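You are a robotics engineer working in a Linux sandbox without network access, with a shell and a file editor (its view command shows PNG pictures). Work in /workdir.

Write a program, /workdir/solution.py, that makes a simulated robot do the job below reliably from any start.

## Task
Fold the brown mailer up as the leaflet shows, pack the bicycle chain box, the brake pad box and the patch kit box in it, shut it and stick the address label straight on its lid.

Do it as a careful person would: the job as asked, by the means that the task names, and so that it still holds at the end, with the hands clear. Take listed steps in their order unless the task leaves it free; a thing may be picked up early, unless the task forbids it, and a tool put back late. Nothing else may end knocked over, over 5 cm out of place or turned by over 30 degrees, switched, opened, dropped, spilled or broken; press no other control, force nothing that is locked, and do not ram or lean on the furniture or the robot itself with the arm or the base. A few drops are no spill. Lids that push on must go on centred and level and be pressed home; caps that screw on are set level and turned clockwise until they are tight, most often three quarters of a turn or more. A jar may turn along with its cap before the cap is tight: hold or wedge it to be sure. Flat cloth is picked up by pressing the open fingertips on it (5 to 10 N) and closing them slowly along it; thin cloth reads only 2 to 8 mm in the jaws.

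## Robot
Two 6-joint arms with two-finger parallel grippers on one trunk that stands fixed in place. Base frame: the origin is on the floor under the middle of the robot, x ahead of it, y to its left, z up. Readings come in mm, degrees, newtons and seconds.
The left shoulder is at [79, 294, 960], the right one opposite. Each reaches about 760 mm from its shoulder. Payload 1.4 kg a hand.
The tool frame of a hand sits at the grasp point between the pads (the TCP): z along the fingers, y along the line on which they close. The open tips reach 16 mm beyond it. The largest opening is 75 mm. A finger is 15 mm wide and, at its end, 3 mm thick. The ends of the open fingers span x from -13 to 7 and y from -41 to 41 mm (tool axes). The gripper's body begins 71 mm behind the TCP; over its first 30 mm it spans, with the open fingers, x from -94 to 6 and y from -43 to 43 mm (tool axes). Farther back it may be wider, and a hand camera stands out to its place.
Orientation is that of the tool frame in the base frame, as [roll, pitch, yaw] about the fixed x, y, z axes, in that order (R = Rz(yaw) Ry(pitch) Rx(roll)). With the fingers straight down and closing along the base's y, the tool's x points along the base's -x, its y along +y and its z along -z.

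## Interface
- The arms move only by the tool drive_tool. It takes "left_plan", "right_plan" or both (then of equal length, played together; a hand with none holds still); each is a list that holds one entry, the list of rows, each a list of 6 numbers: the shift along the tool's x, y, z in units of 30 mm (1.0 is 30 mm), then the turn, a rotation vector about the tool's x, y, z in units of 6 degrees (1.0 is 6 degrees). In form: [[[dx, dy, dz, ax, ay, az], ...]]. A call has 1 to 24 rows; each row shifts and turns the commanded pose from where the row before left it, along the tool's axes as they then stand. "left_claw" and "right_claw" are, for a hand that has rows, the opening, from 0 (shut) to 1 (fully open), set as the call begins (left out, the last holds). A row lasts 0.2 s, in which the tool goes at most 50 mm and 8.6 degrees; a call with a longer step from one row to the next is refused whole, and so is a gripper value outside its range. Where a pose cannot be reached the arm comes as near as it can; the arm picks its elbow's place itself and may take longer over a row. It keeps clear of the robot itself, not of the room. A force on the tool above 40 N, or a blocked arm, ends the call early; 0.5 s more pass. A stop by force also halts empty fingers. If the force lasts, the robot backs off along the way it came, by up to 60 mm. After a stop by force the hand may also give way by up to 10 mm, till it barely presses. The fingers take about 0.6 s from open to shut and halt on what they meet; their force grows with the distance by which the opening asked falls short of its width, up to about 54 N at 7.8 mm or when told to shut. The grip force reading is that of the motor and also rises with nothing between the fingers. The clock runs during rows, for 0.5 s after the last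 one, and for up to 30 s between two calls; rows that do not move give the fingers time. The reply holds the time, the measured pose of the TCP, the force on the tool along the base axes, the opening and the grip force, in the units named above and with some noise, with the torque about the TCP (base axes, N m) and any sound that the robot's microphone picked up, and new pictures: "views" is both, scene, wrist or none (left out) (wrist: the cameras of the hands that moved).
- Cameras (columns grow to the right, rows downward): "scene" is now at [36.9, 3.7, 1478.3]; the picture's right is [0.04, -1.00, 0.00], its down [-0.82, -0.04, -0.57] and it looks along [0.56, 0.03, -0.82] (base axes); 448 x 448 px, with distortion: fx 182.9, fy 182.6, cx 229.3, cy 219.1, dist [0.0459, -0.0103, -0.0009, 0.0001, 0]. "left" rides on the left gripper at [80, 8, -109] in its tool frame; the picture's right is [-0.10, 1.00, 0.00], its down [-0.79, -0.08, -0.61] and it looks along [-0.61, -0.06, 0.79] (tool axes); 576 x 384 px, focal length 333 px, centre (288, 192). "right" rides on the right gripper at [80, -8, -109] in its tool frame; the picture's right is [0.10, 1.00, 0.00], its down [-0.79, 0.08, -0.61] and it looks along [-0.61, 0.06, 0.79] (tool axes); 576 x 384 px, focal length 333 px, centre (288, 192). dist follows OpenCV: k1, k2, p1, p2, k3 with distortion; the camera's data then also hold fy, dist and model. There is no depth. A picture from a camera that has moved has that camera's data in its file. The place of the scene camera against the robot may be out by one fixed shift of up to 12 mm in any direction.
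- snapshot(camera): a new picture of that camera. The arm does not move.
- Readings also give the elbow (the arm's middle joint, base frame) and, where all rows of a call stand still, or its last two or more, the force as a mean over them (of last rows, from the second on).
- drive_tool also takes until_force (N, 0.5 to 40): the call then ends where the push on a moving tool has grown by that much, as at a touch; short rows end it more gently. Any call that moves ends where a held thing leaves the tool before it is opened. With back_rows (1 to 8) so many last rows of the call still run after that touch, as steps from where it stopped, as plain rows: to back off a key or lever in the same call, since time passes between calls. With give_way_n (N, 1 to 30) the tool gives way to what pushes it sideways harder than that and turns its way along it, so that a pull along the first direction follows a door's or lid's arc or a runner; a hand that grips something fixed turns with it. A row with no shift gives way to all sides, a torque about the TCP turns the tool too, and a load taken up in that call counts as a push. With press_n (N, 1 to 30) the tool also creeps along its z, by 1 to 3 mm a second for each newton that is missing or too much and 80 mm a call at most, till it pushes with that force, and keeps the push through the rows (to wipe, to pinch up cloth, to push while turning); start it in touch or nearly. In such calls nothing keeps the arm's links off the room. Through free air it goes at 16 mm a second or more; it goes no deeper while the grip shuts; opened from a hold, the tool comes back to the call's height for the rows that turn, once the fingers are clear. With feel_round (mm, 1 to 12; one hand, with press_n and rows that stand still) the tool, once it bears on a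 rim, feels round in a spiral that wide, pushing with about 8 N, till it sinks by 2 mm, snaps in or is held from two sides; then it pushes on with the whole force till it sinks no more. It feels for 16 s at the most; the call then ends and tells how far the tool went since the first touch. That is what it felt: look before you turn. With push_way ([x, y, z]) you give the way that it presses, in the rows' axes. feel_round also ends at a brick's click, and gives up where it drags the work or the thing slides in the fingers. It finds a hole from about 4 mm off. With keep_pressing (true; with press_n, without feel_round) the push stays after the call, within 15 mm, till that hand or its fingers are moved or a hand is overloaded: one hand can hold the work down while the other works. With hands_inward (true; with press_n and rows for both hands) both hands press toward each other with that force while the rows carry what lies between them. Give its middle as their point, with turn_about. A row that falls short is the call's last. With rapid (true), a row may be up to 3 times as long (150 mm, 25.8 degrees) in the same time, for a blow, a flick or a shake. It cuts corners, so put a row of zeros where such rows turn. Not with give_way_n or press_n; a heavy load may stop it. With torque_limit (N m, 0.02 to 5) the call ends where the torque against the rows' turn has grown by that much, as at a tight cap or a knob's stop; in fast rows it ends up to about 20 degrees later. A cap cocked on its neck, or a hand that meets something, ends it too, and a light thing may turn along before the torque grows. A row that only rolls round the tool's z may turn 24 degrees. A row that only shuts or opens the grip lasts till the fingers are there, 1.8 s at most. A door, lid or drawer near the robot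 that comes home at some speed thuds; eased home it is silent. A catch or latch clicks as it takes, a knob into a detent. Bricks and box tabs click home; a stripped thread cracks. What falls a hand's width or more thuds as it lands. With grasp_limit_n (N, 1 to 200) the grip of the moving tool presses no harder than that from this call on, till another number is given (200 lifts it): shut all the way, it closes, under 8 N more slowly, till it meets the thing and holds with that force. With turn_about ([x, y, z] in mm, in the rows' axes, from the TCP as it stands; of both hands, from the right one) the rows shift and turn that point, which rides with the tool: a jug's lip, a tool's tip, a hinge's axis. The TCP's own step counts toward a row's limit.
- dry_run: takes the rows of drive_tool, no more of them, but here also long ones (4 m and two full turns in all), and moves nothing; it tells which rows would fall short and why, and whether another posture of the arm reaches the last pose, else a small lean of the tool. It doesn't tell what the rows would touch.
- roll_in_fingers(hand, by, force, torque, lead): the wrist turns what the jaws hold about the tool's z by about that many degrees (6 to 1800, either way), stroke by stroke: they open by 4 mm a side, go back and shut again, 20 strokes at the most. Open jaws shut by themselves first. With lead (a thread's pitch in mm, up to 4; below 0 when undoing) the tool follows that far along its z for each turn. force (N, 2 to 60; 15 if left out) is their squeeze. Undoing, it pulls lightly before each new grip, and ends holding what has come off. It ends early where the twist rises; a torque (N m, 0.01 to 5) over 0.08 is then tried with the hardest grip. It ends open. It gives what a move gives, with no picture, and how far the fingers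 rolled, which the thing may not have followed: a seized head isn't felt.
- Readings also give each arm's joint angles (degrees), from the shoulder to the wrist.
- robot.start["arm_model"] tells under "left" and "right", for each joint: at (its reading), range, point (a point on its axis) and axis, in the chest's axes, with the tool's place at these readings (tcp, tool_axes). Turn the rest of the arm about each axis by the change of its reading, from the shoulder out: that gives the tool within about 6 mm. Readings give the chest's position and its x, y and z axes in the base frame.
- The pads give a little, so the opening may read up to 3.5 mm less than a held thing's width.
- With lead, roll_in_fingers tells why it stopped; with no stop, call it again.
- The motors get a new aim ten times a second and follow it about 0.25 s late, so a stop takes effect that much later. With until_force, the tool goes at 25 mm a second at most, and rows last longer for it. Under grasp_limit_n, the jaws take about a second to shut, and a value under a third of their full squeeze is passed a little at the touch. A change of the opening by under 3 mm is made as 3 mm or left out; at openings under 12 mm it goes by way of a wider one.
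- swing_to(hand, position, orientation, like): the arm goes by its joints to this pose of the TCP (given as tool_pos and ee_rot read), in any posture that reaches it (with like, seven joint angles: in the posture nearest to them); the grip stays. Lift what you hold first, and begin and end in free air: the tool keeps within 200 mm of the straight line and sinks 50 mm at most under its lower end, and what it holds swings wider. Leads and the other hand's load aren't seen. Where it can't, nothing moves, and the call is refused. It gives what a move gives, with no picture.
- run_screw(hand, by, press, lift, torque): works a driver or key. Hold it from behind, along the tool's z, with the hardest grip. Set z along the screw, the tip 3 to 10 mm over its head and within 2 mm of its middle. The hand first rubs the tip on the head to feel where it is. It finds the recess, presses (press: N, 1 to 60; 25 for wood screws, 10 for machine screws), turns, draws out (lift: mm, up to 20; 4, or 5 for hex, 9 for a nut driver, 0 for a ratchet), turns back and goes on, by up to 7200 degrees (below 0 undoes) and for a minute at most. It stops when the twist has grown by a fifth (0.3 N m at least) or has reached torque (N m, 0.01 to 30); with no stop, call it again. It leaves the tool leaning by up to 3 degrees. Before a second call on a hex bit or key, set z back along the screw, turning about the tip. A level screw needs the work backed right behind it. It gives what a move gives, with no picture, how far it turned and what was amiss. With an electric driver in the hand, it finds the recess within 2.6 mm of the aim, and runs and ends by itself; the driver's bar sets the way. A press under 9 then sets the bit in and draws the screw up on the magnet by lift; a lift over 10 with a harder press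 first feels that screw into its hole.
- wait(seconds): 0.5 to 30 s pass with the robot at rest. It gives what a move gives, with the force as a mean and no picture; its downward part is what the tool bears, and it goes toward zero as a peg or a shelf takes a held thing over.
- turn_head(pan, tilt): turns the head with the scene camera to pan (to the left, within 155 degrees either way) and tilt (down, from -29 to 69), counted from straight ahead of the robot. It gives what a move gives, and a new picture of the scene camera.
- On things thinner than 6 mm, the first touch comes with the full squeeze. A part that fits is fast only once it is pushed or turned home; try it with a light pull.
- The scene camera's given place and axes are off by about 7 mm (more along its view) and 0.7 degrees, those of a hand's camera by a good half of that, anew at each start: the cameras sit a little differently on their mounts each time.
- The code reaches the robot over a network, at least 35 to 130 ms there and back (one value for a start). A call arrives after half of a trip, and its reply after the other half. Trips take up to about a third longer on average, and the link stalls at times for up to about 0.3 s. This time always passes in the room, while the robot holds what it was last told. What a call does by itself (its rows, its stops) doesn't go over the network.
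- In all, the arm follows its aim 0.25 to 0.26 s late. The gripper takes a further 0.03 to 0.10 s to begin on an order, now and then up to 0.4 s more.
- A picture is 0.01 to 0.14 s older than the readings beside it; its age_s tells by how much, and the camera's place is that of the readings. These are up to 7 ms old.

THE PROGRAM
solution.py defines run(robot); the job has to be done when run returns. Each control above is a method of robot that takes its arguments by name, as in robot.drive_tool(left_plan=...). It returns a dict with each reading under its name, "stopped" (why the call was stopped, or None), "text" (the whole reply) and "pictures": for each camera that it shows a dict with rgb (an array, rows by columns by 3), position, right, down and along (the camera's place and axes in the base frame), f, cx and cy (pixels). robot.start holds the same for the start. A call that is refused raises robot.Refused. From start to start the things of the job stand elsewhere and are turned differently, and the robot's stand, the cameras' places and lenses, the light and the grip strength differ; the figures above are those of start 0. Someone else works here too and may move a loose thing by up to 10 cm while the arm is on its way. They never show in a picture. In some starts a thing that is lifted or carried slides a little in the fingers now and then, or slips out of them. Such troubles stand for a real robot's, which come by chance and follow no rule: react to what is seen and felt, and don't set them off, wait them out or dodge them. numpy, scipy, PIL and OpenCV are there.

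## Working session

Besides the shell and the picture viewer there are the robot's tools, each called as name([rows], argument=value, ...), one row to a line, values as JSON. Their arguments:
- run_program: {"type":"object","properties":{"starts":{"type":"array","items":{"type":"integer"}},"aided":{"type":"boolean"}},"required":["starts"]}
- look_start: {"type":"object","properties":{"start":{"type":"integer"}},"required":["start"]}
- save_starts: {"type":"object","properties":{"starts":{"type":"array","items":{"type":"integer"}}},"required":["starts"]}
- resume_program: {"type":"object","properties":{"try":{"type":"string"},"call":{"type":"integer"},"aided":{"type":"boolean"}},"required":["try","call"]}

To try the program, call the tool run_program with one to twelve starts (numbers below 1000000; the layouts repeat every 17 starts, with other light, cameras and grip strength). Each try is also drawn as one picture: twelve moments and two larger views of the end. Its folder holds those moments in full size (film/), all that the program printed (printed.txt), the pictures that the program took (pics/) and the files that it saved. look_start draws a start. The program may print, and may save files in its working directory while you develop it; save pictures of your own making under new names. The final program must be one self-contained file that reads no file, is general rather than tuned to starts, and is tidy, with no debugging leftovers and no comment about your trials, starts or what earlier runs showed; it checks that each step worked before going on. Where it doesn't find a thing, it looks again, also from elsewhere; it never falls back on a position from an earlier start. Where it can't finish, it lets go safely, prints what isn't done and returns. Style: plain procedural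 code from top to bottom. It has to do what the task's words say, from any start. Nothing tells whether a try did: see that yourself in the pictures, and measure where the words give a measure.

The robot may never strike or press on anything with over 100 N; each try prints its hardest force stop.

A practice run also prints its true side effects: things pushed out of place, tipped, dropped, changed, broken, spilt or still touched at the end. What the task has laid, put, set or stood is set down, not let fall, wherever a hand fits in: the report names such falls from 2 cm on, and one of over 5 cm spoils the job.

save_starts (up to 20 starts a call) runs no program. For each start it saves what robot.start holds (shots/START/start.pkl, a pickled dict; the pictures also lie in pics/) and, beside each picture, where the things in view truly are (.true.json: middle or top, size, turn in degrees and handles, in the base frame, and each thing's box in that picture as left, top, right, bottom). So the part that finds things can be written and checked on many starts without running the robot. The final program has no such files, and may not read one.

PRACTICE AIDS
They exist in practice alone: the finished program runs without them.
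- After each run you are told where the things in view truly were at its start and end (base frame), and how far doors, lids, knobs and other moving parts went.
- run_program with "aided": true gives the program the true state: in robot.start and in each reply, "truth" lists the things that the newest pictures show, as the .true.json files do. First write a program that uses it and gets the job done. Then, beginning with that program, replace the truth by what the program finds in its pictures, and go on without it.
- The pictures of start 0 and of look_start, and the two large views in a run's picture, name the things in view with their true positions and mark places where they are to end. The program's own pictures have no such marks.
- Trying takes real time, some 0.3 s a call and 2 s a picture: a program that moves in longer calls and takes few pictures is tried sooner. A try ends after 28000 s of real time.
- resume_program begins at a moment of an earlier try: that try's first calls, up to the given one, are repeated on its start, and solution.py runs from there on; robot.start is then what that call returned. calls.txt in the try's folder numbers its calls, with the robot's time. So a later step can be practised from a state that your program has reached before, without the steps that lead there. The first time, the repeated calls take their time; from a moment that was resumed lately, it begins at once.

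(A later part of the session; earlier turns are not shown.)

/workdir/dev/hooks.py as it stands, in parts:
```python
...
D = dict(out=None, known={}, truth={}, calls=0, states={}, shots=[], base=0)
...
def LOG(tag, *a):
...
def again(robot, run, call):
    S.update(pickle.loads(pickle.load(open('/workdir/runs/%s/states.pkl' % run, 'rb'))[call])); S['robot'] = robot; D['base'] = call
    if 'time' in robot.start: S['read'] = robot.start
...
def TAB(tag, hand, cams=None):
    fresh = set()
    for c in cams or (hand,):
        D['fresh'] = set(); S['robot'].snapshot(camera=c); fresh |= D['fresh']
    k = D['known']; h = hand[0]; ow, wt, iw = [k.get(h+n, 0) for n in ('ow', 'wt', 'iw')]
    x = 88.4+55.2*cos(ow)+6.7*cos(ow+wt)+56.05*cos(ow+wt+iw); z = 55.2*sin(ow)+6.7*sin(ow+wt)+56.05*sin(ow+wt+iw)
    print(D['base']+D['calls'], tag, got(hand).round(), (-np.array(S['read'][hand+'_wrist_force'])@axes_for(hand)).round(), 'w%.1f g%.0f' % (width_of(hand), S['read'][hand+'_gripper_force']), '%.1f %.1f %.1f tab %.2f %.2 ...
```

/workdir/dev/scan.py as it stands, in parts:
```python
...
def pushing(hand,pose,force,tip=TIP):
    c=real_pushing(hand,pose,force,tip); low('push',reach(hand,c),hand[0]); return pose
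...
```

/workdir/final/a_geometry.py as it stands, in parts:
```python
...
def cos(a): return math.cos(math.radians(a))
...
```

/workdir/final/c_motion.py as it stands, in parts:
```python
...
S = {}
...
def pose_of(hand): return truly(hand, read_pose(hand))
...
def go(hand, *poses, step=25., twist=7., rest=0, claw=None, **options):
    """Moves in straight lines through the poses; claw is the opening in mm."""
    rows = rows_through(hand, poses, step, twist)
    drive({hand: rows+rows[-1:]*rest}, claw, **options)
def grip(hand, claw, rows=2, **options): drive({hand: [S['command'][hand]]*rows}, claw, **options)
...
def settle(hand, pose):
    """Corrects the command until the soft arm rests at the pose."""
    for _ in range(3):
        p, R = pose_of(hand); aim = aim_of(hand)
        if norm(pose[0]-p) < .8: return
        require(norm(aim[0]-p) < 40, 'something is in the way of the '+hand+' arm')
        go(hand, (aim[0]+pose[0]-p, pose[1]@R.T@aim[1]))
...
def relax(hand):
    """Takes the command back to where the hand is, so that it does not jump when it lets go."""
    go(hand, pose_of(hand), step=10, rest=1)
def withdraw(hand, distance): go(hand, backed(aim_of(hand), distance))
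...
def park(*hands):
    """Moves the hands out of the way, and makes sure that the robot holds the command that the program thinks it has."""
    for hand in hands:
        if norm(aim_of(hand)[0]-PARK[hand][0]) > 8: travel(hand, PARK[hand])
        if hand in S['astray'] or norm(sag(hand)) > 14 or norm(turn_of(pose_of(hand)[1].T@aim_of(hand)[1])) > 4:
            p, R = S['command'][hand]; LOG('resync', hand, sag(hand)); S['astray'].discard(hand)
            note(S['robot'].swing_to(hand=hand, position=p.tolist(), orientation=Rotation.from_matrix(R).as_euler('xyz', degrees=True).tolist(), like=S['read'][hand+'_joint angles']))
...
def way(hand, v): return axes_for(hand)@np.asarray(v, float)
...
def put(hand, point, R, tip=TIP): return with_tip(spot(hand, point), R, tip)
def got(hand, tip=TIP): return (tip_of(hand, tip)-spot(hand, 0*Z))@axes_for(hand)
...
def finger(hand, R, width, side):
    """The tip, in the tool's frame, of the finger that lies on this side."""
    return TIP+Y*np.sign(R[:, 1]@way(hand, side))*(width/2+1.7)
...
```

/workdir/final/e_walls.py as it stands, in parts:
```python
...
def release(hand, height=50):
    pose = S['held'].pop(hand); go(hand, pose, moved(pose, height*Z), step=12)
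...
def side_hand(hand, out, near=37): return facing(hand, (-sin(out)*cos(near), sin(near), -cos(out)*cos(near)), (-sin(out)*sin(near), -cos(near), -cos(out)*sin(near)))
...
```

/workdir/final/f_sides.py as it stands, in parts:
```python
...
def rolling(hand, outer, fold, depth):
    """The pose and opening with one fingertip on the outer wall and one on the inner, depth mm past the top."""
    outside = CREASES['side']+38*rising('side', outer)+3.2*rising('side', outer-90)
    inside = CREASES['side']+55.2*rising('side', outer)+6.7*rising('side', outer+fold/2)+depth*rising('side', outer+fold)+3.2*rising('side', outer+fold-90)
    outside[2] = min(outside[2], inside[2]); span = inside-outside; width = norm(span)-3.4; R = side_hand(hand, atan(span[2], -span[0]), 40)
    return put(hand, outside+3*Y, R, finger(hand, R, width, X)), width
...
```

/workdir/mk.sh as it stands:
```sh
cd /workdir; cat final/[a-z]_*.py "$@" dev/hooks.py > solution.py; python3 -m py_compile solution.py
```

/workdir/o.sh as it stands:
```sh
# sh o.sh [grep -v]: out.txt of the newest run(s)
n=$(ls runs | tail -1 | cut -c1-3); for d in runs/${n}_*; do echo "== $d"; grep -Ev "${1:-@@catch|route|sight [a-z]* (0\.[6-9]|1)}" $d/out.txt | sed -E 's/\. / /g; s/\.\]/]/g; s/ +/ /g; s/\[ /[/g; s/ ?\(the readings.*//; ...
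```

```bash
cd /workdir; cat > dev/x1.py <<'EOF'
def main(robot):
    again(robot,'088_start211',412); hand='right'; D['clicks']=c=S['clicks']; holder='left'
    go(holder, pushing(holder,S['held'][holder],-10*Z),step=8,rest=1)
    grip(hand,16,3); TAB('open',hand)
    def at(z,out,x=85): 
        R=side_hand(hand,out,40); return put(hand,(x,3,z),R)
    go(hand,at(32,0),step=6,rest=1); TAB('there',hand)
    for i,out in enumerate(np.arange(-8,-50,-4)):
        R=side_hand(hand,out,40); tip=finger(hand,R,16,-X); P=min(12,max(0,i-1)*3.)
        go(hand, pushing(hand,put(hand,(78.6,3,31),R,tip),-P*Z,tip), step=4,twist=2, rest=2); TAB('tilt %.1f is %.1f P %d'%(out,-math.degrees(math.asin(pose_of(hand)[1][:,2]@way(hand,X)/cos(40))),P),hand)
        if S['clicks']>c or S['read'][hand+'_gripper_force']>45: break
    go(hand,at(32,-10),claw=22,step=4,rest=2); TAB('end',hand)
EOF
sh mk.sh dev/x1.py
```

```text
(no output)
```

resume_program(try="088_start211", call=412, aided=true)

```text
start 211: the program ran to its end; ended at 742 s after 29 calls; force stops 0; side effects: spares mailer front is still touched; spares mailer right side is still touched; spares mailer right inner is still touched; picture: runs/093_start211/film.png
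truly, at the start (base frame, mm): brown mailer middle [444.0, -48.0, 751.0], turned -53.0 degrees; bicycle chain box middle [360.0, 280.0, 760.0], turned -56.0 degrees; brown mailer inside top [447.0, -46.0, 753.0], turned -53.0 degrees; brake pad box middle [469.0, 208.0, 759.0], turned -97.0 degrees; patch kit box middle [326.0, -269.0, 760.0], turned -115.0 degrees; address label middle [441.0, -313.0, 826.0], turned -92.0 degrees; brown mailer left inner wall middle [338.0, 93.0, 751.0], turned to -0.0 degrees (shut 90.0, open 0.0); brown mailer left wall top middle [356.0, 69.0, 751.0], turned to -0.0 degrees (shut 90.0, open 0.0); brown mailer left outer wall middle [375.0, 45.0, 751.0], turned to -0.0 degrees (shut 90.0, open 0.0); brown mailer left front ear middle [320.0, -8.0, 751.0], turned to -0.0 degrees (shut 90.0, open 0.0); brown mailer right front ear middle [447.0, -178.0, 751.0], turned to -0.0 degrees (shut 90.0, open 0.0); brown mailer front wall middle [383.0, -94.0, 751.0], turned to 0.0 degrees (shut 90.0, open 0.0); brown mailer left back ear middle [441.0, 82.0, 751.0], turned to 0.0 degrees (shut 90.0, open 0.0); label feeder middle [494.0, -315.0, 787.0], turned -92.0 degrees; brown mailer right outer wall middle [513.0, -141.0, 751.0], turned to -0.0 degrees (shut 90.0, open 0.0); brown mailer left lid wing middle [508.0, 120.0, 751.0], turned to 0.0 degrees (shut 90.0, open 0.0)
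truly, at the end (base frame, mm): brown mailer middle [401.0, 33.0, 776.0], turned -87.0 degrees; bicycle chain box middle [534.0, 298.0, 760.0], turned 1.0 degrees; brown mailer inside top [406.0, 33.0, 776.0], turned -87.0 degrees; patch kit box middle [326.0, -269.0, 760.0], turned -115.0 degrees; brown mailer right outer wall middle [413.0, -53.0, 810.0], turned to 88.2 degrees (shut 90.0, open 0.0); brown mailer right inner wall middle [413.0, -37.0, 814.0], turned to 91.1 degrees (shut 90.0, open 0.0); brown mailer right front ear middle [384.0, -50.0, 816.0], turned to 89.2 degrees (shut 90.0, open 0.0); brown mailer right wall top middle [419.0, -48.0, 838.0], turned to 68.6 degrees (shut 90.0, open 0.0); brown mailer left outer wall middle [396.0, 148.0, 766.0], turned to 2.0 degrees (shut 90.0, open 0.0); brown mailer left inner wall middle [393.0, 209.0, 763.0], turned to 0.1 degrees (shut 90.0, open 0.0); brown mailer left front ear middle [374.0, 125.0, 800.0], turned to 72.3 degrees (shut 90.0, open 0.0); brown mailer left back ear middle [434.0, 128.0, 787.0], turned to 71.3 degrees (shut 90.0, open 0.0); brown mailer front wall middle [359.0, 34.0, 814.0], turned to 88.0 degrees (shut 90.0, open 0.0); brown mailer right lid wing middle [489.0, -52.0, 869.0], turned to 0.1 degrees (shut 90.0, open 0.0); brown mailer back wall middle [459.0, 37.0, 790.0], turned to 83.4 degrees (shut 90.0, open 0.0); brown mailer left lid wing middle [479.0, 141.0, 851.0], turned to -0.7 degrees (shut 90.0, open 0.0)
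truly, parts that move: brown mailer left inner wall turns from 90 (shut) to 0 (open) degrees: -0 at the start, -0 to 0.1 on the way, 0.1 at the end; brown mailer left wall top turns from 90 (shut) to 0 (open) degrees: -0 at the start, -0 to 0.3 on the way, 0.3 at the end; brown mailer left outer wall turns from 90 (shut) to 0 (open) degrees: -0 at the start, -0 to 3.2 on the way, 2 at the end; brown mailer left front ear turns from 90 (shut) to 0 (open) degrees: -0 at the start, -0 to 102.3 on the way, 72.3 at the end; brown mailer right front ear turns from 90 (shut) to 0 (open) degrees: -0 at the start, -0 to 89.7 on the way, 89.2 at the end; brown mailer front wall turns from 90 (shut) to 0 (open) degrees: 0 at the start, 0 to 91.6 on the way, 88 at the end; brown mailer left back ear turns from 90 (shut) to 0 (open) degrees: 0 at the start, 0 to 80.2 on the way, 71.3 at the end; brown mailer right outer wall turns from 90 (shut) to 0 (open) degrees: -0 at the start, -0 to 90.3 on the way, 88.2 at the end
```

```bash
cd /workdir; sh o.sh
```

```text
== runs/093_start211
415 open [85 8 24] [0 0 1] w15.5 g1 89.5 69.9 103.8 tab 75.97 1.90 fw=91.6 
417 there [85 3 28] [1 -1 1] w15.5 g1 89.2 70.3 100.3 tab 72.97 2.38 fw=91.6 bw=84.8 
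419 tilt -8.0 is -6.4 P 0 [86 1 32] [0 1 1] w15.7 g1 89.5 71.2 103.5 tab 76.89 1.65 fw=91.5 bw=84.6 
421 tilt -12.0 is -10.7 P 0 [86 2 34] [-2 0 -0] w15.8 g2 89.7 70.3 106.9 tab 79.36 1.52 fw=91.6 bw=84.6 
423 tilt -16.0 is -15.4 P 3 [89 -0 28] [-3 0 -2] w16.7 g7 90.0 69.9 110.2 tab 82.21 1.45 fw=91.6 bw=84.6 
424 !! arm can: row 2 (row 2: the arm would meet the other arm; short by 3.0 mm and 1.0 degrees)
425 tilt -20.0 is -15.7 P 6 [89 -0 28] [-2 1 -2] w16.8 g8 90.0 69.9 110.2 tab 82.21 1.45 fw=91.6 bw=84.6 
426 !! arm can: row 3 (row 3: the arm would meet the other arm; short by 3.0 mm and 1.0 degrees)
427 tilt -24.0 is -15.6 P 9 [89 -0 28] [-2 1 -2] w16.8 g8 90.0 69.9 110.2 tab 82.21 1.45 fw=91.6 bw=84.6 
428 !! arm can: row 2 (row 2: the arm would meet the other arm; short by 3.0 mm and 1.0 degrees)
429 tilt -28.0 is -15.6 P 12 [89 -0 28] [-2 -0 -2] w16.8 g8 90.0 69.8 110.2 tab 82.11 1.46 fw=91.6 bw=84.6 
430 !! arm can: row 2 (row 2: the arm would meet the other arm; short by 3.0 mm and 1.0 degrees)
431 tilt -32.0 is -15.6 P 12 [89 -0 28] [-2 -0 -2] w16.8 g8 90.0 69.8 110.2 tab 82.11 1.46 fw=91.6 bw=84.6 
433 tilt -36.0 is -15.6 P 12 [89 -0 28] [-1 -0 -2] w16.8 g7 90.0 69.8 110.2 tab 82.11 1.46 fw=91.6 bw=84.6 
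435 tilt -40.0 is -15.6 P 12 [89 -0 28] [-2 1 -2] w16.8 g7 90.0 69.8 110.2 tab 82.11 1.46 fw=91.6 bw=84.5 
437 tilt -44.0 is -15.6 P 12 [89 -0 28] [-1 -0 -2] w16.8 g8 90.1 69.8 110.3 tab 82.21 1.45 fw=91.6 bw=84.5 
439 tilt -48.0 is -15.6 P 12 [89 -0 28] [-2 -0 -3] w16.8 g7 90.1 69.8 110.3 tab 82.21 1.45 fw=91.6 bw=84.5 
441 end [125 6 60] [1 0 1] w22.0 g1 88.2 68.6 91.1 tab 62.89 5.88 fw=88.0 bw=83.4 
END calls 29 sim 741.5 real 75 cpu 2
```

```bash
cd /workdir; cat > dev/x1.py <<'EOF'
ROOT=np.array([6,0,-71.])
def main(robot):
    again(robot,'088_start211',412); hand='right'; D['clicks']=c=S['clicks']; holder='left'
    go(holder, pushing(holder,S['held'][holder],-10*Z),step=8,rest=1)
    grip(hand,13,3); TAB('open',hand)
    def at(y,z,near): return put(hand,(85.3,y,z),side_hand(hand,0,near))
    go(hand,at(15,26,46),at(36,26,54),step=6,rest=1); settle(hand,at(36,26,54)); TAB('there %s'%got(hand,ROOT).round(),hand)
    for z in (22,19,16,13,10,7,4):
        go(hand, at(36,z,54), step=3,rest=2); TAB('z %d root %s'%(z,got(hand,ROOT).round()),hand)
        if got(hand)[2]<9: break
    for force in (5,10):
        go(hand, pushing(hand, at(36,got(hand)[2],54), -force*Z,ROOT), step=8, rest=2); TAB('push %d root %s'%(force,got(hand,ROOT).round()),hand,('left','scene','right'))
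EOF
sh mk.sh dev/x1.py
```

```text
(no output)
```

resume_program(try="088_start211", call=412, aided=true)

```text
start 211: the program ran to its end; ended at 739 s after 30 calls; force stops 0; side effects: spares mailer left front ear is still touched; spares mailer left back ear is still touched; spares mailer right side is still touched; spares mailer right inner is still touched; spares mailer front is still touched; picture: runs/094_start211/film.png
truly, at the start (base frame, mm): brown mailer middle [444.0, -48.0, 751.0], turned -53.0 degrees; bicycle chain box middle [360.0, 280.0, 760.0], turned -56.0 degrees; brown mailer inside top [447.0, -46.0, 753.0], turned -53.0 degrees; brake pad box middle [469.0, 208.0, 759.0], turned -97.0 degrees; patch kit box middle [326.0, -269.0, 760.0], turned -115.0 degrees; address label middle [441.0, -313.0, 826.0], turned -92.0 degrees; brown mailer left inner wall middle [338.0, 93.0, 751.0], turned to -0.0 degrees (shut 90.0, open 0.0); brown mailer left wall top middle [356.0, 69.0, 751.0], turned to -0.0 degrees (shut 90.0, open 0.0); brown mailer left outer wall middle [375.0, 45.0, 751.0], turned to -0.0 degrees (shut 90.0, open 0.0); brown mailer left front ear middle [320.0, -8.0, 751.0], turned to -0.0 degrees (shut 90.0, open 0.0); brown mailer right front ear middle [447.0, -178.0, 751.0], turned to -0.0 degrees (shut 90.0, open 0.0); brown mailer front wall middle [383.0, -94.0, 751.0], turned to 0.0 degrees (shut 90.0, open 0.0); brown mailer left back ear middle [441.0, 82.0, 751.0], turned to 0.0 degrees (shut 90.0, open 0.0); label feeder middle [494.0, -315.0, 787.0], turned -92.0 degrees; brown mailer right outer wall middle [513.0, -141.0, 751.0], turned to -0.0 degrees (shut 90.0, open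 0.0); brown mailer left lid wing middle [508.0, 120.0, 751.0], turned to 0.0 degrees (shut 90.0, open 0.0)
truly, at the end (base frame, mm): brown mailer middle [418.0, 81.0, 751.0], turned -84.0 degrees; bicycle chain box middle [534.0, 298.0, 760.0], turned 1.0 degrees; brown mailer inside top [422.0, 81.0, 753.0], turned -84.0 degrees; brown mailer right outer wall middle [427.0, -7.0, 779.0], turned to 89.8 degrees (shut 90.0, open 0.0); brown mailer right inner wall middle [426.0, 0.0, 782.0], turned to 108.3 degrees (shut 90.0, open 0.0); brown mailer right wall top middle [427.0, -4.0, 808.0], turned to 69.9 degrees (shut 90.0, open 0.0); brown mailer right front ear middle [400.0, -7.0, 777.0], turned to 89.5 degrees (shut 90.0, open 0.0); brown mailer left front ear middle [383.0, 160.0, 777.0], turned to 97.1 degrees (shut 90.0, open 0.0); brown mailer left back ear middle [441.0, 169.0, 780.0], turned to 86.2 degrees (shut 90.0, open 0.0); brown mailer left outer wall middle [407.0, 196.0, 752.0], turned to 1.3 degrees (shut 90.0, open 0.0); brown mailer left lid wing middle [469.0, 183.0, 853.0], turned to -0.7 degrees (shut 90.0, open 0.0); brown mailer left wall top middle [404.0, 227.0, 753.0], turned to 0.3 degrees (shut 90.0, open 0.0); brown mailer right lid wing middle [488.0, -10.0, 853.0], turned to 0.1 degrees (shut 90.0, open 0.0); brown mailer back wall middle [470.0, 86.0, 779.0], turned to 83.7 degrees (shut 90.0, open 0.0); brown mailer front wall middle [370.0, 76.0, 779.0], turned to 91.6 degrees (shut 90.0, open 0.0); brown mailer left inner wall middle [401.0, 257.0, 754.0], turned to -0.0 degrees (shut 90.0, open 0.0)
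truly, parts that move: brown mailer left inner wall turns from 90 (shut) to 0 (open) degrees: -0 at the start, -0 to -0 on the way, -0 at the end; brown mailer left wall top turns from 90 (shut) to 0 (open) degrees: -0 at the start, -0 to 0.3 on the way, 0.3 at the end; brown mailer left outer wall turns from 90 (shut) to 0 (open) degrees: -0 at the start, -0 to 1.3 on the way, 1.3 at the end; brown mailer left front ear turns from 90 (shut) to 0 (open) degrees: -0 at the start, -0 to 102.3 on the way, 97.1 at the end; brown mailer right front ear turns from 90 (shut) to 0 (open) degrees: -0 at the start, -0 to 89.7 on the way, 89.5 at the end; brown mailer front wall turns from 90 (shut) to 0 (open) degrees: 0 at the start, 0 to 91.6 on the way, 91.6 at the end; brown mailer left back ear turns from 90 (shut) to 0 (open) degrees: 0 at the start, 0 to 87.4 on the way, 86.2 at the end; brown mailer right outer wall turns from 90 (shut) to 0 (open) degrees: -0 at the start, -0 to 90.3 on the way, 89.8 at the end
```

```bash
cd /workdir; sh o.sh; ls runs/094*/film runs/094*/pics
```

```text
== runs/094_start211
415 open [86 8 24] [1 0 -0] w12.6 g0 89.6 70.0 106.1 tab 78.30 1.64 fw=91.6 
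420 there [84 -39 71] [84 35 25] [0 3 -0] w12.7 g1 89.7 70.4 107.1 tab 79.65 1.50 fw=91.5 bw=83.8 
422 z 22 root [84 -39 70] [83 35 24] [1 1 -1] w12.7 g1 89.8 70.5 107.1 tab 79.74 1.47 fw=91.5 bw=83.8 
424 z 19 root [84 -39 70] [83 35 24] [0 1 -2] w12.7 g1 89.8 70.5 107.1 tab 79.74 1.47 fw=91.5 bw=83.8 
426 z 16 root [84 -39 69] [83 35 23] [-1 1 -3] w12.7 g1 89.8 70.5 107.1 tab 79.74 1.47 fw=91.5 bw=83.8 
428 z 13 root [84 -39 68] [83 36 22] [-1 1 -3] w12.7 g2 89.8 70.5 107.1 tab 79.74 1.47 fw=91.5 bw=83.7 
430 z 10 root [84 -38 66] [83 36 21] [-2 1 -3] w13.0 g3 89.8 70.5 107.1 tab 79.74 1.47 fw=91.5 bw=83.7 
432 z 7 root [83 -37 65] [82 37 20] [-3 2 -5] w13.0 g3 89.8 70.5 107.1 tab 79.74 1.47 fw=91.5 bw=83.7 
434 z 4 root [84 -37 63] [83 38 19] [-3 3 -6] w13.2 g3 89.8 70.2 107.4 tab 79.75 1.50 fw=91.5 bw=83.7 
438 push 5 root [83 -37 63] [83 37 18] [1 -3 -3] w12.9 g2 89.8 70.0 108.3 tab 80.45 1.49 fw=91.5 bw=83.7 
442 push 10 root [84 -38 62] [83 37 17] [1 -0 -9] w12.9 g2 89.8 69.9 108.3 tab 80.35 1.51 fw=91.6 bw=83.7 
END calls 30 sim 738.4 real 73 cpu 1
runs/094_start211/film:
00_714s.png
01_714s.png
02_736s.png
03_736s.png
04_736s.png
05_736s.png
06_739s.png
07_739s.png
08_739s.png
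09_739s.png
10_739s.png
11_739s.png

runs/094_start211/pics:
467_right.json
467_right.png
472_right.json
472_right.png
474_right.json
474_right.png
476_right.json
476_right.png
478_right.json
478_right.png
480_right.json
480_right.png
482_right.json
482_right.png
484_right.json
484_right.png
486_right.json
486_right.png
488_left.json
488_left.png
489_scene.json
489_scene.png
490_right.json
490_right.png
492_left.json
492_left.png
493_scene.json
493_scene.png
494_right.json
494_right.png
```

View /workdir/runs/094_start211/film.png

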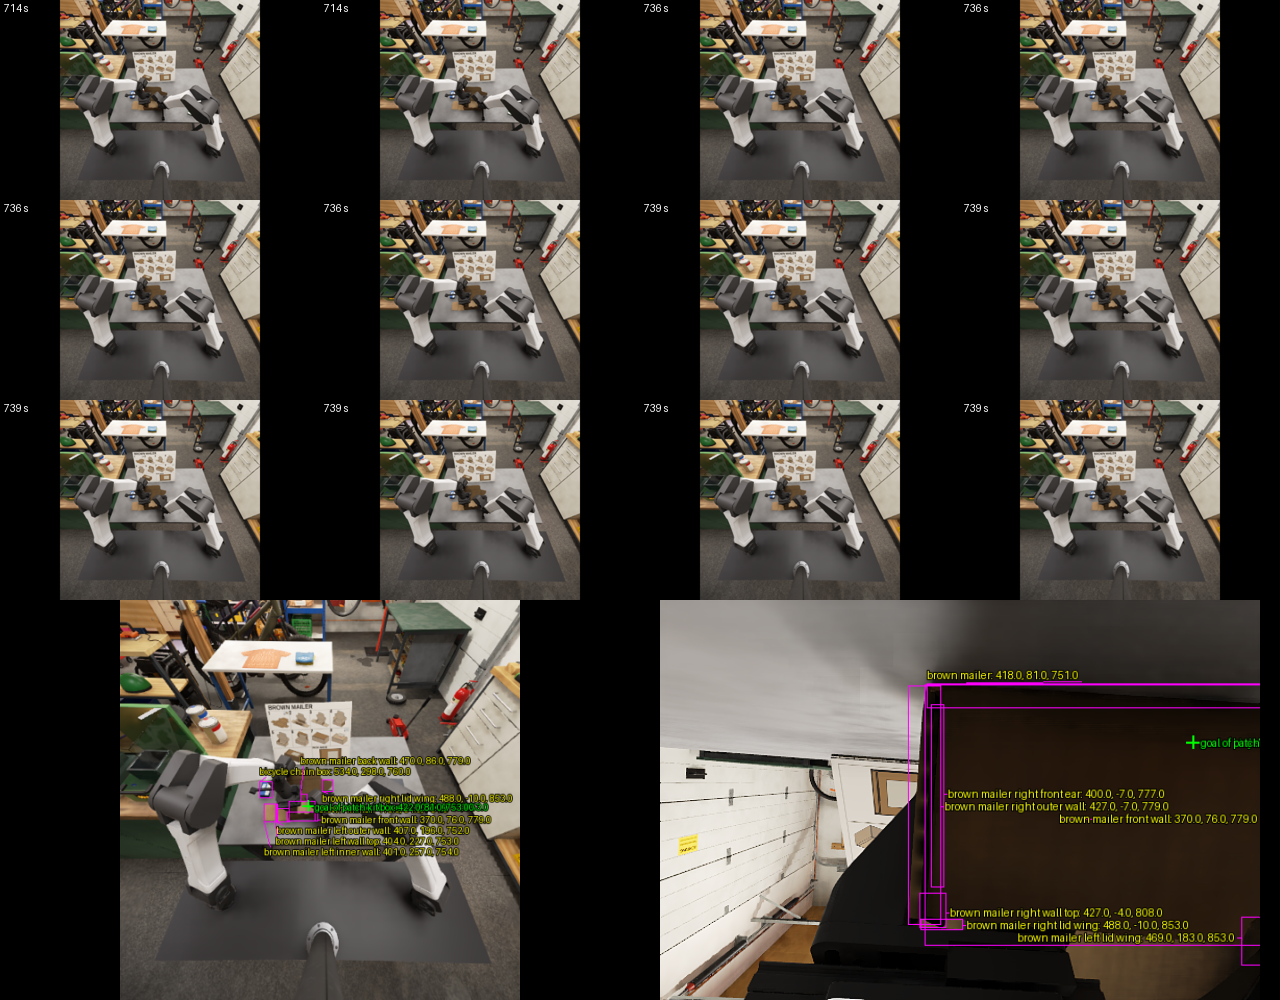

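```bash
cd /workdir; cat > dev/x1.py <<'EOF'
def main(robot):
    again(robot,'088_start211',412); hand='right'; D['clicks']=c=S['clicks']; holder='left'
    go(hand,pushing(hand,pose_of(hand),-6*Z),step=8,rest=1)
    relax(holder); S['held'][holder]=pose_of(holder); release(holder,45); park(holder); TAB('alone',hand)
    relax(hand); grip(hand,16,3); TAB('open',hand)
    for i,out in enumerate(np.arange(-8,-50,-4)):
        R=side_hand(hand,out,40); tip=finger(hand,R,16,-X); P=min(12,max(0,i-1)*4.)
        go(hand, pushing(hand,put(hand,(78.6,4,27),R,tip),-P*Z,tip), step=4,twist=2, rest=2); TAB('tilt %.1f is %.1f P %d'%(out,-math.degrees(math.asin(pose_of(hand)[1][:,2]@way(hand,X)/cos(40))),P),hand)
        LOG('@b',hand)
        if S['clicks']>c or S['read'][hand+'_gripper_force']>45: break
EOF
sh mk.sh dev/x1.py
```

```text
(no output)
```

resume_program(try="088_start211", call=412, aided=true)

```text
start 211: the program ran to its end; ended at 736 s after 20 calls; force stops 0; side effects: spares mailer right side is still touched; spares mailer right inner is still touched; picture: runs/095_start211/film.png
truly, at the start (base frame, mm): brown mailer middle [444.0, -48.0, 751.0], turned -53.0 degrees; bicycle chain box middle [360.0, 280.0, 760.0], turned -56.0 degrees; brown mailer inside top [447.0, -46.0, 753.0], turned -53.0 degrees; brake pad box middle [469.0, 208.0, 759.0], turned -97.0 degrees; patch kit box middle [326.0, -269.0, 760.0], turned -115.0 degrees; address label middle [441.0, -313.0, 826.0], turned -92.0 degrees; brown mailer left inner wall middle [338.0, 93.0, 751.0], turned to -0.0 degrees (shut 90.0, open 0.0); brown mailer left wall top middle [356.0, 69.0, 751.0], turned to -0.0 degrees (shut 90.0, open 0.0); brown mailer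 left outer wall middle [375.0, 45.0, 751.0], turned to -0.0 degrees (shut 90.0, open 0.0); brown mailer left front ear middle [320.0, -8.0, 751.0], turned to -0.0 degrees (shut 90.0, open 0.0); brown mailer right front ear middle [447.0, -178.0, 751.0], turned to -0.0 degrees (shut 90.0, open 0.0); brown mailer front wall middle [383.0, -94.0, 751.0], turned to 0.0 degrees (shut 90.0, open 0.0); brown mailer left back ear middle [441.0, 82.0, 751.0], turned to 0.0 degrees (shut 90.0, open 0.0); label feeder middle [494.0, -315.0, 787.0], turned -92.0 degrees; brown mailer right outer wall middle [513.0, -141.0, 751.0], turned to -0.0 degrees (shut 90.0, open 0.0); brown mailer left lid wing middle [508.0, 120.0, 751.0], turned to 0.0 degrees (shut 90.0, open 0.0)
truly, at the end (base frame, mm): brown mailer middle [408.0, 82.0, 752.0], turned -91.0 degrees; bicycle chain box middle [534.0, 298.0, 760.0], turned 1.0 degrees; brown mailer inside top [412.0, 82.0, 753.0], turned -91.0 degrees; brake pad box middle [577.0, 220.0, 759.0], turned 91.0 degrees; brown mailer right inner wall middle [407.0, 1.0, 781.0], turned to 100.9 degrees (shut 90.0, open 0.0); brown mailer right outer wall middle [407.0, -6.0, 779.0], turned to 90.5 degrees (shut 90.0, open 0.0); brown mailer right wall top middle [407.0, -2.0, 807.0], turned to 79.5 degrees (shut 90.0, open 0.0); brown mailer right front ear middle [379.0, -2.0, 778.0], turned to 90.0 degrees (shut 90.0, open 0.0); brown mailer right lid wing middle [466.0, -15.0, 854.0], turned to 0.1 degrees (shut 90.0, open 0.0); brown mailer front wall middle [359.0, 83.0, 779.0], turned to 89.6 degrees (shut 90.0, open 0.0); brown mailer back wall middle [460.0, 82.0, 779.0], turned to 84.3 degrees (shut 90.0, open 0.0); brown mailer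 lid middle [468.0, 82.0, 853.0], turned to -0.2 degrees (shut 90.0, open 0.0); brown mailer left front ear middle [380.0, 172.0, 778.0], turned to 77.0 degrees (shut 90.0, open 0.0); brown mailer left back ear middle [440.0, 171.0, 780.0], turned to 79.8 degrees (shut 90.0, open 0.0); brown mailer tuck flap middle [475.0, 82.0, 924.0], turned to -0.0 degrees (shut 90.0, open 0.0); brown mailer left outer wall middle [409.0, 198.0, 752.0], turned to 0.7 degrees (shut 90.0, open 0.0)
truly, parts that move: brown mailer left inner wall turns from 90 (shut) to 0 (open) degrees: -0 at the start, -0 to -0 on the way, -0 at the end; brown mailer left wall top turns from 90 (shut) to 0 (open) degrees: -0 at the start, -0 to 0.3 on the way, 0.3 at the end; brown mailer left outer wall turns from 90 (shut) to 0 (open) degrees: -0 at the start, -0 to 3.8 on the way, 0.7 at the end; brown mailer left front ear turns from 90 (shut) to 0 (open) degrees: -0 at the start, -0 to 102.5 on the way, 77 at the end; brown mailer right front ear turns from 90 (shut) to 0 (open) degrees: -0 at the start, -0 to 90 on the way, 90 at the end; brown mailer front wall turns from 90 (shut) to 0 (open) degrees: 0 at the start, 0 to 91.4 on the way, 89.6 at the end; brown mailer left back ear turns from 90 (shut) to 0 (open) degrees: 0 at the start, 0 to 80.3 on the way, 79.8 at the end; brown mailer right outer wall turns from 90 (shut) to 0 (open) degrees: -0 at the start, -0 to 90.5 on the way, 90.5 at the end
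```

```bash
cd /workdir; sh o.sh; cat dev/scan.py
```

```text
== runs/095_start211
417 alone [86 6 23] [0 -1 -7] w8.5 g42 90.1 68.7 111.4 tab 82.25 1.57 fw=91.4 bw=85.0 
420 open [86 7 24] [1 -1 -1] w15.5 g1 89.2 70.1 101.3 tab 73.75 2.27 fw=91.3 bw=84.4 
422 tilt -8.0 is -6.8 P 0 [88 6 31] [-1 -0 -1] w15.8 g2 89.9 71.5 101.9 tab 75.61 1.67 fw=89.7 bw=84.3 
423 @b r [88 6 31] [-1 -0 -1] w16 B[-1 -4 2] t2
425 tilt -12.0 is -10.2 P 0 [84 8 36] [-0 -0 -1] w16.0 g3 90.4 70.0 104.3 tab 76.53 1.64 fw=89.6 bw=84.2 
426 @b r [84 8 36] [-0 -0 -1] w16 B[0 -1 2] t4
428 tilt -16.0 is -14.5 P 4 [88 2 24] [-1 -0 -3] w16.7 g7 90.4 73.2 107.0 tab 82.17 1.04 fw=89.6 bw=84.2 
429 @b r [88 2 24] [-1 -0 -3] w17 B[-3 2 0] t1
430 !! heard: click
431 tilt -20.0 is -18.0 P 8 [85 2 23] [-2 -0 -6] w18.1 g20 90.5 79.5 100.9 tab 82.20 0.32 fw=89.6 bw=84.3 CLICK
432 @b r [85 2 23] [-2 -0 -6] w18 B[-1 5 0] t0
END calls 20 sim 735.7 real 64 cpu 1
"""margins of one step as a function of the mailer's place (travel is teleport)"""
src=open('/workdir/dev/dry.py').read().replace("__name__=='__main__'","False"); exec(src)
M={}; D['ev']=[]
class Quick(Fake):
    def check(s,h):
        q=inverse(h,s.p[h]); m=np.minimum(q-JOINT_LOW,JOINT_HIGH-q); low('reach',min(m.min(),(q[2]-14)/2),h[0]+('j%d'%(m.argmin()+1) if m.min()<(q[2]-14)/2 else 'far'))
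        B={k:beads(k,s.p[k],s.w[k]) for k in HANDS}; low('gap',gap_between(B['left'],B['right']),''); pts,rad=B[h]; nf=2*len(FINGER); n=len(pts)-len(S['load'][h])
        low('table',(pts[nf:n,2]-rad[nf:n]).min()-TABLE,h[0]); low('trunk',distance_to(BODY,pts,rad),h[0]); k=pts[:,2]-rad<TABLE+100; M['pts'].append(np.c_[pts,rad,np.full(len(rad),SIDE[h])][k])
        if S['place'] is not None and h==s.last: 
            key=(tuple(S['place']),tuple(S['angles'].values()))
            if key!=M.get('key'): M['key']=key; c=carried(panel_poses(S['place'],S['angles']),EDGE_PANEL,EDGE_POINT)[::2]; M['card'].append(c)
def low(k,v,t):
    if v<M.get(k,(1e9,))[0]: M[k]=(v,t,[f.name for f in traceback.extract_stack() if f.name in STEPS][-1:])
STEPS='press tip_up bend_pinched raise_walls fold_back fold_front fold_ear catch_side crease_side raise_side roll_side draw_walls lock_side seat_side stow hold_wall fold_wing bend_tuck hold_top shut_lid stick_label take_label slide release'.split()
def travel(hand,goal,claw=None):
    F=S['robot']; S['command'][hand]=goal; F.p[hand]=goal; F.last=hand
    if claw is not None: F.w[hand]=claw
    S['read']=F.reply()
    if norm(goal[0]-PARK[hand][0])>1: F.check(hand)
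def look(expected=None,hands=HANDS): expect(expected or {}); park(*hands)
def bring_to(*a): pass
def pushing(hand,pose,force,tip=TIP):
    c=real_pushing(hand,pose,force,tip); low('push',reach(hand,c),hand[0]); return pose
ST=pickle.load(open('/workdir/shots/12/start.pkl','rb'))
def trial(fn,place,angles={},stages={}):
    M.clear(); M.update(pts=[],card=[]); F=Quick(ST); begin(F); S['place']=np.array(place,float); expect(angles); S['table']=np.array([250.,-450,500]); keep_thing('label',(600,-300,-90)); choose_stages(); S['stages'].update({k:np.array(v,float) for k,v in stages.items()}); park(*HANDS)
    try: fn()
    except RuntimeError as e: M['reach']=(-99,'',[f.name for f in traceback.extract_tb(e.__traceback__) if f.name in STEPS][-1:])
    return dict(M)
def brief(m): return ' '.join('%s %d%s'%(k,m[k][0],'(%s %s)'%(m[k][1],''.join(m[k][2])) if m[k][0]<lim else '') for k,lim in (('reach',4),('push',2),('gap',8),('table',4),('trunk',10)) if k in m and m[k][0]<lim+20)
def cell(m):
    bad=[('%s%d'%(m[k][1] if k=='reach' else k[0].upper(),m[k][0]) if m[k][0]>-99 else 'X'+''.join(m[k][2])[:6]) for k,lim in (('reach',2),('push',0),('gap',8),('table',3),('trunk',5)) if k in m and m[k][0]<lim]
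    return bad[0] if bad else 'ok%d'%m['reach'][0]
def table(fn,xs,ys,yaws,angles={},stages=lambda p:{}):
    for yaw in yaws:
        for y in ys: print('yaw %d y %4d '%(yaw,y),' '.join('%-9s'%cell(trial(fn,(x,y,yaw),angles,stages((x,y,yaw)))) for x in xs),flush=True)
def poly_dist(P,poly):
    a=poly[:,:2]; b=np.roll(a,-1,0); e=b-a; d=P[:,None,:2]-a
    t=np.clip((d*e).sum(2)/((e*e).sum(1)+1e-9),0,1); dist=np.linalg.norm(d-t[...,None]*e,axis=2).min(1)
    ins=((((a[:,1]>P[:,None,1])!=(b[:,1]>P[:,None,1]))&(P[:,None,0]<a[:,0]+e[:,0]*d[...,1]/(e[:,1]+1e-12))).sum(1)%2)==1
    return np.hypot(np.where(ins,0,dist),P[:,2])
def _fine():
    out=[]
    for z in np.r_[np.arange(16,-42,-4.),-42,-52,-62]:
        x0=np.interp(-z,[-16,0,20,33,42],[-6,-19,-47,-70,-95]); t=np.interp(-z,[-16,42,62],[3,22,25])
        for x in np.linspace(x0,7,max(3,int((7-x0)/7))): out+=[(x,0,z),(x,t,z)]
        for y in np.linspace(0,t,4)[1:-1]: out+=[(x0,y,z),(7,y,z)]
    return np.array(out)
FINE=_fine(); CASE=np.array([(x,y,z) for x in np.linspace(-95,8,11) for y in np.linspace(-43,43,9) for z in (-62,-76,-90) if z==-62 or abs(y)==43 or x in(-95,8)])
def clear(hand,pose,w,angles=None,trim=12,skip=()):
    parts=arm_parts(hand,pose,w); F=FINE[FINE[:,2]<=16-trim]; loc=np.vstack([F*[1,s,1]+[0,s*w/2,0] for s in(-1,1)]+[CASE])
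    pts=np.vstack([pose[0]+loc@pose[1].T]+[p for p,r in parts[3:]]); rad=np.r_[np.zeros(len(loc)),np.concatenate([[r]*len(p) for p,r in parts[3:]])]
    out=[((pts[:,2]-rad).min()-TABLE,'table')]
    for n,R,t,o in zip(NAMES,*panel_poses(S['place'],{**S['angles'],**(angles or {})}),OUTLINES):
        if n not in skip: out.append(((poly_dist((pts-t)@R,o)-1.5-rad).min(),n))
    return sorted(out)
FEED={s:truths(s)['address label'] for s in range(17)}
FB=[b for s in FEED for b in (block(FEED[s],(124,122,77),offset=53),block(FEED[s],(85,60,4),LABEL_HEIGHT-2))]
def feeders(hand,pose,w): return distance_to(FB,*beads(hand,pose,w))
```

```bash
cd /workdir; cat > dev/x1.py <<'EOF'
def main(robot):
    again(robot,'088_start211',412); hand='right'; D['clicks']=c=S['clicks']; holder='left'
    go(holder, pushing(holder,S['held'][holder],-14*Z),step=8,rest=1)
    relax(hand); go(hand, rolling(hand,90,160,42)[0],claw=23,rest=2); TAB('rolled',hand)
    def leant_in(a,z,force):
        R=side_hand(hand,-a,40); tip=finger(hand,R,16,-X)
        return pushing(hand,put(hand,(min(78.6,72.5+.5*a),4,z),R,tip),-force*Z,tip)
    go(hand,leant_in(0,27,2),claw=16,step=4,rest=2); TAB('closed',hand)
    relax(holder); S['held'][holder]=pose_of(holder); release(holder,45); park(holder); TAB('alone',hand)
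    for a,P in ((6,3),(12,4),(16,6),(20,8),(24,10),(28,12),(32,12),(36,12)):
        go(hand, leant_in(a,27,P), step=4,twist=2, rest=2); TAB('tilt %.1f is %.1f P %d'%(a,math.degrees(math.asin(pose_of(hand)[1][:,2]@way(hand,X)/cos(40))),P),hand)
        LOG('@b',hand)
        if S['read'][hand+'_gripper_force']>45: break
    relax(hand); TAB('relaxed',hand); grip(hand,32,3); TAB('open',hand); withdraw(hand,65); LOG('@out',hand); TAB('out',hand)
EOF
sh mk.sh dev/x1.py
```

```text
(no output)
```

resume_program(try="088_start211", call=412, aided=true)

```text
start 211: the program ran to its end; ended at 751 s after 42 calls; force stops 0; side effects: none; picture: runs/096_start211/film.png
truly, at the start (base frame, mm): brown mailer middle [444.0, -48.0, 751.0], turned -53.0 degrees; bicycle chain box middle [360.0, 280.0, 760.0], turned -56.0 degrees; brown mailer inside top [447.0, -46.0, 753.0], turned -53.0 degrees; brake pad box middle [469.0, 208.0, 759.0], turned -97.0 degrees; patch kit box middle [326.0, -269.0, 760.0], turned -115.0 degrees; address label middle [441.0, -313.0, 826.0], turned -92.0 degrees; brown mailer left inner wall middle [338.0, 93.0, 751.0], turned to -0.0 degrees (shut 90.0, open 0.0); brown mailer left wall top middle [356.0, 69.0, 751.0], turned to -0.0 degrees (shut 90.0, open 0.0); brown mailer left outer wall middle [375.0, 45.0, 751.0], turned to -0.0 degrees (shut 90.0, open 0.0); brown mailer left front ear middle [320.0, -8.0, 751.0], turned to -0.0 degrees (shut 90.0, open 0.0); brown mailer right front ear middle [447.0, -178.0, 751.0], turned to -0.0 degrees (shut 90.0, open 0.0); brown mailer front wall middle [383.0, -94.0, 751.0], turned to 0.0 degrees (shut 90.0, open 0.0); brown mailer left back ear middle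 [441.0, 82.0, 751.0], turned to 0.0 degrees (shut 90.0, open 0.0); label feeder middle [494.0, -315.0, 787.0], turned -92.0 degrees; brown mailer right outer wall middle [513.0, -141.0, 751.0], turned to -0.0 degrees (shut 90.0, open 0.0); brown mailer left lid wing middle [508.0, 120.0, 751.0], turned to 0.0 degrees (shut 90.0, open 0.0)
truly, at the end (base frame, mm): brown mailer middle [409.0, 127.0, 751.0], turned -95.0 degrees; bicycle chain box middle [534.0, 298.0, 760.0], turned 1.0 degrees; brown mailer inside top [413.0, 127.0, 753.0], turned -95.0 degrees; patch kit box middle [326.0, -269.0, 760.0], turned -115.0 degrees; address label middle [441.0, -313.0, 826.0], turned -92.0 degrees; brown mailer right wall top middle [401.0, 43.0, 807.0], turned to 79.8 degrees (shut 90.0, open 0.0); brown mailer right front ear middle [373.0, 45.0, 778.0], turned to 89.4 degrees (shut 90.0, open 0.0); brown mailer right inner wall middle [402.0, 46.0, 781.0], turned to 99.4 degrees (shut 90.0, open 0.0); brown mailer right outer wall middle [401.0, 39.0, 779.0], turned to 89.6 degrees (shut 90.0, open 0.0); brown mailer front wall middle [359.0, 132.0, 779.0], turned to 89.0 degrees (shut 90.0, open 0.0); brown mailer right lid wing middle [452.0, 27.0, 854.0], turned to 0.1 degrees (shut 90.0, open 0.0); brown mailer lid middle [460.0, 123.0, 854.0], turned to -0.0 degrees (shut 90.0, open 0.0); brown mailer back wall middle [458.0, 123.0, 779.0], turned to 88.3 degrees (shut 90.0, open 0.0); brown mailer tuck flap middle [463.0, 123.0, 925.0], turned to -0.0 degrees (shut 90.0, open 0.0); brown mailer left front ear middle [387.0, 219.0, 778.0], turned to 76.8 degrees (shut 90.0, open 0.0); brown mailer left back ear middle [445.0, 214.0, 778.0], turned to 78.9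 degrees (shut 90.0, open 0.0)
truly, parts that move: brown mailer left inner wall turns from 90 (shut) to 0 (open) degrees: -0 at the start, -0 to -0 on the way, -0 at the end; brown mailer left wall top turns from 90 (shut) to 0 (open) degrees: -0 at the start, -0 to 0.3 on the way, 0.3 at the end; brown mailer left outer wall turns from 90 (shut) to 0 (open) degrees: -0 at the start, -0 to 3.9 on the way, 3.9 at the end; brown mailer left front ear turns from 90 (shut) to 0 (open) degrees: -0 at the start, -0 to 102.3 on the way, 76.8 at the end; brown mailer right front ear turns from 90 (shut) to 0 (open) degrees: -0 at the start, -0 to 90 on the way, 89.4 at the end; brown mailer front wall turns from 90 (shut) to 0 (open) degrees: 0 at the start, 0 to 91.6 on the way, 89 at the end; brown mailer left back ear turns from 90 (shut) to 0 (open) degrees: 0 at the start, 0 to 80.2 on the way, 78.9 at the end; brown mailer right outer wall turns from 90 (shut) to 0 (open) degrees: -0 at the start, -0 to 90.5 on the way, 89.6 at the end
```

```bash
cd /workdir; sh o.sh
```

```text
== runs/096_start211
416 rolled [79 6 24] [-1 0 -1] w22.8 g1 90.1 70.0 91.2 tab 64.03 4.39 fw=91.4 bw=85.0 
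418 closed [84 1 20] [2 -1 -0] w16.4 g1 89.3 71.1 101.4 tab 74.77 1.97 fw=91.6 
422 alone [88 -2 18] [1 -1 0] w16.0 g0 89.3 72.4 100.4 tab 75.01 1.78 fw=91.4 bw=83.6 
424 tilt 6.0 is 5.7 P 3 [89 -4 19] [-1 1 -1] w16.4 g3 90.4 70.2 103.7 tab 76.13 1.65 fw=89.8 bw=83.6 
425 @b r [89 -4 19] [-1 1 -1] w16 B[-5 -4 2] t1
426 !! w 4 (right hand): the held thing left the tool
428 tilt 12.0 is 11.9 P 4 [93 -4 19] [-1 -0 -2] w16.1 g6 90.4 77.3 103.0 tab 82.15 0.58 fw=89.5 bw=82.7 
429 @b r [93 -4 19] [-1 -0 -2] w16 B[-4 -3 2] t0
431 tilt 16.0 is 13.7 P 6 [84 -3 18] [-0 0 -3] w17.1 g8 90.4 75.1 105.1 tab 82.11 0.83 fw=89.4 bw=82.4 
432 @b r [84 -3 18] [-0 0 -3] w17 B[-3 8 3] t0
433 !! heard: click
434 tilt 20.0 is 16.8 P 8 [81 -4 18] [-2 1 -6] w18.6 g25 90.5 79.9 100.5 tab 82.19 0.27 fw=89.4 bw=82.5 CLICK
435 @b r [81 -4 18] [-2 1 -6] w19 B[-2 11 2] t0
437 tilt 24.0 is 18.2 P 10 [71 -3 18] [-3 1 -9] w18.8 g26 90.5 80.0 100.5 tab 82.29 0.26 fw=89.4 bw=82.7 CLICK
438 @b r [71 -3 18] [-3 1 -9] w19 B[1 22 1] t0
440 tilt 28.0 is 19.4 P 12 [62 -1 18] [-6 2 -11] w19.0 g28 90.5 80.8 99.6 tab 82.18 0.17 fw=89.3 bw=82.9 CLICK
441 @b r [62 -1 18] [-6 2 -11] w19 B[4 31 1] t1
443 tilt 32.0 is 20.6 P 12 [52 1 20] [-4 1 -13] w19.0 g35 90.5 81.0 99.4 tab 82.17 0.15 fw=89.2 bw=83.1 CLICK
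444 @b r [52 1 20] [-4 1 -13] w19 B[6 41 1] t1
446 tilt 36.0 is 22.4 P 12 [43 2 24] [-5 3 -15] w19.2 g36 90.5 81.3 99.2 tab 82.27 0.11 fw=89.1 bw=83.2 CLICK
447 @b r [43 2 24] [-5 3 -15] w19 B[9 50 0] t2
449 relaxed [38 4 31] [-6 3 -4] w17.6 g16 90.5 80.2 100.2 tab 82.19 0.24 fw=89.0 bw=83.7 CLICK
451 open [40 3 30] [-2 1 -0] w31.6 g0 89.6 79.8 99.4 tab 81.03 0.39 fw=89.0 bw=88.0 CLICK
453 @out r [29 -40 65] [2 -1 1] w32 B[0 50 -4] t0
454 out [29 -40 65] [2 -1 1] w31.6 g0 89.6 79.8 99.4 tab 81.03 0.39 fw=89.0 bw=88.3 CLICK
END calls 42 sim 751.1 real 115 cpu 3
```

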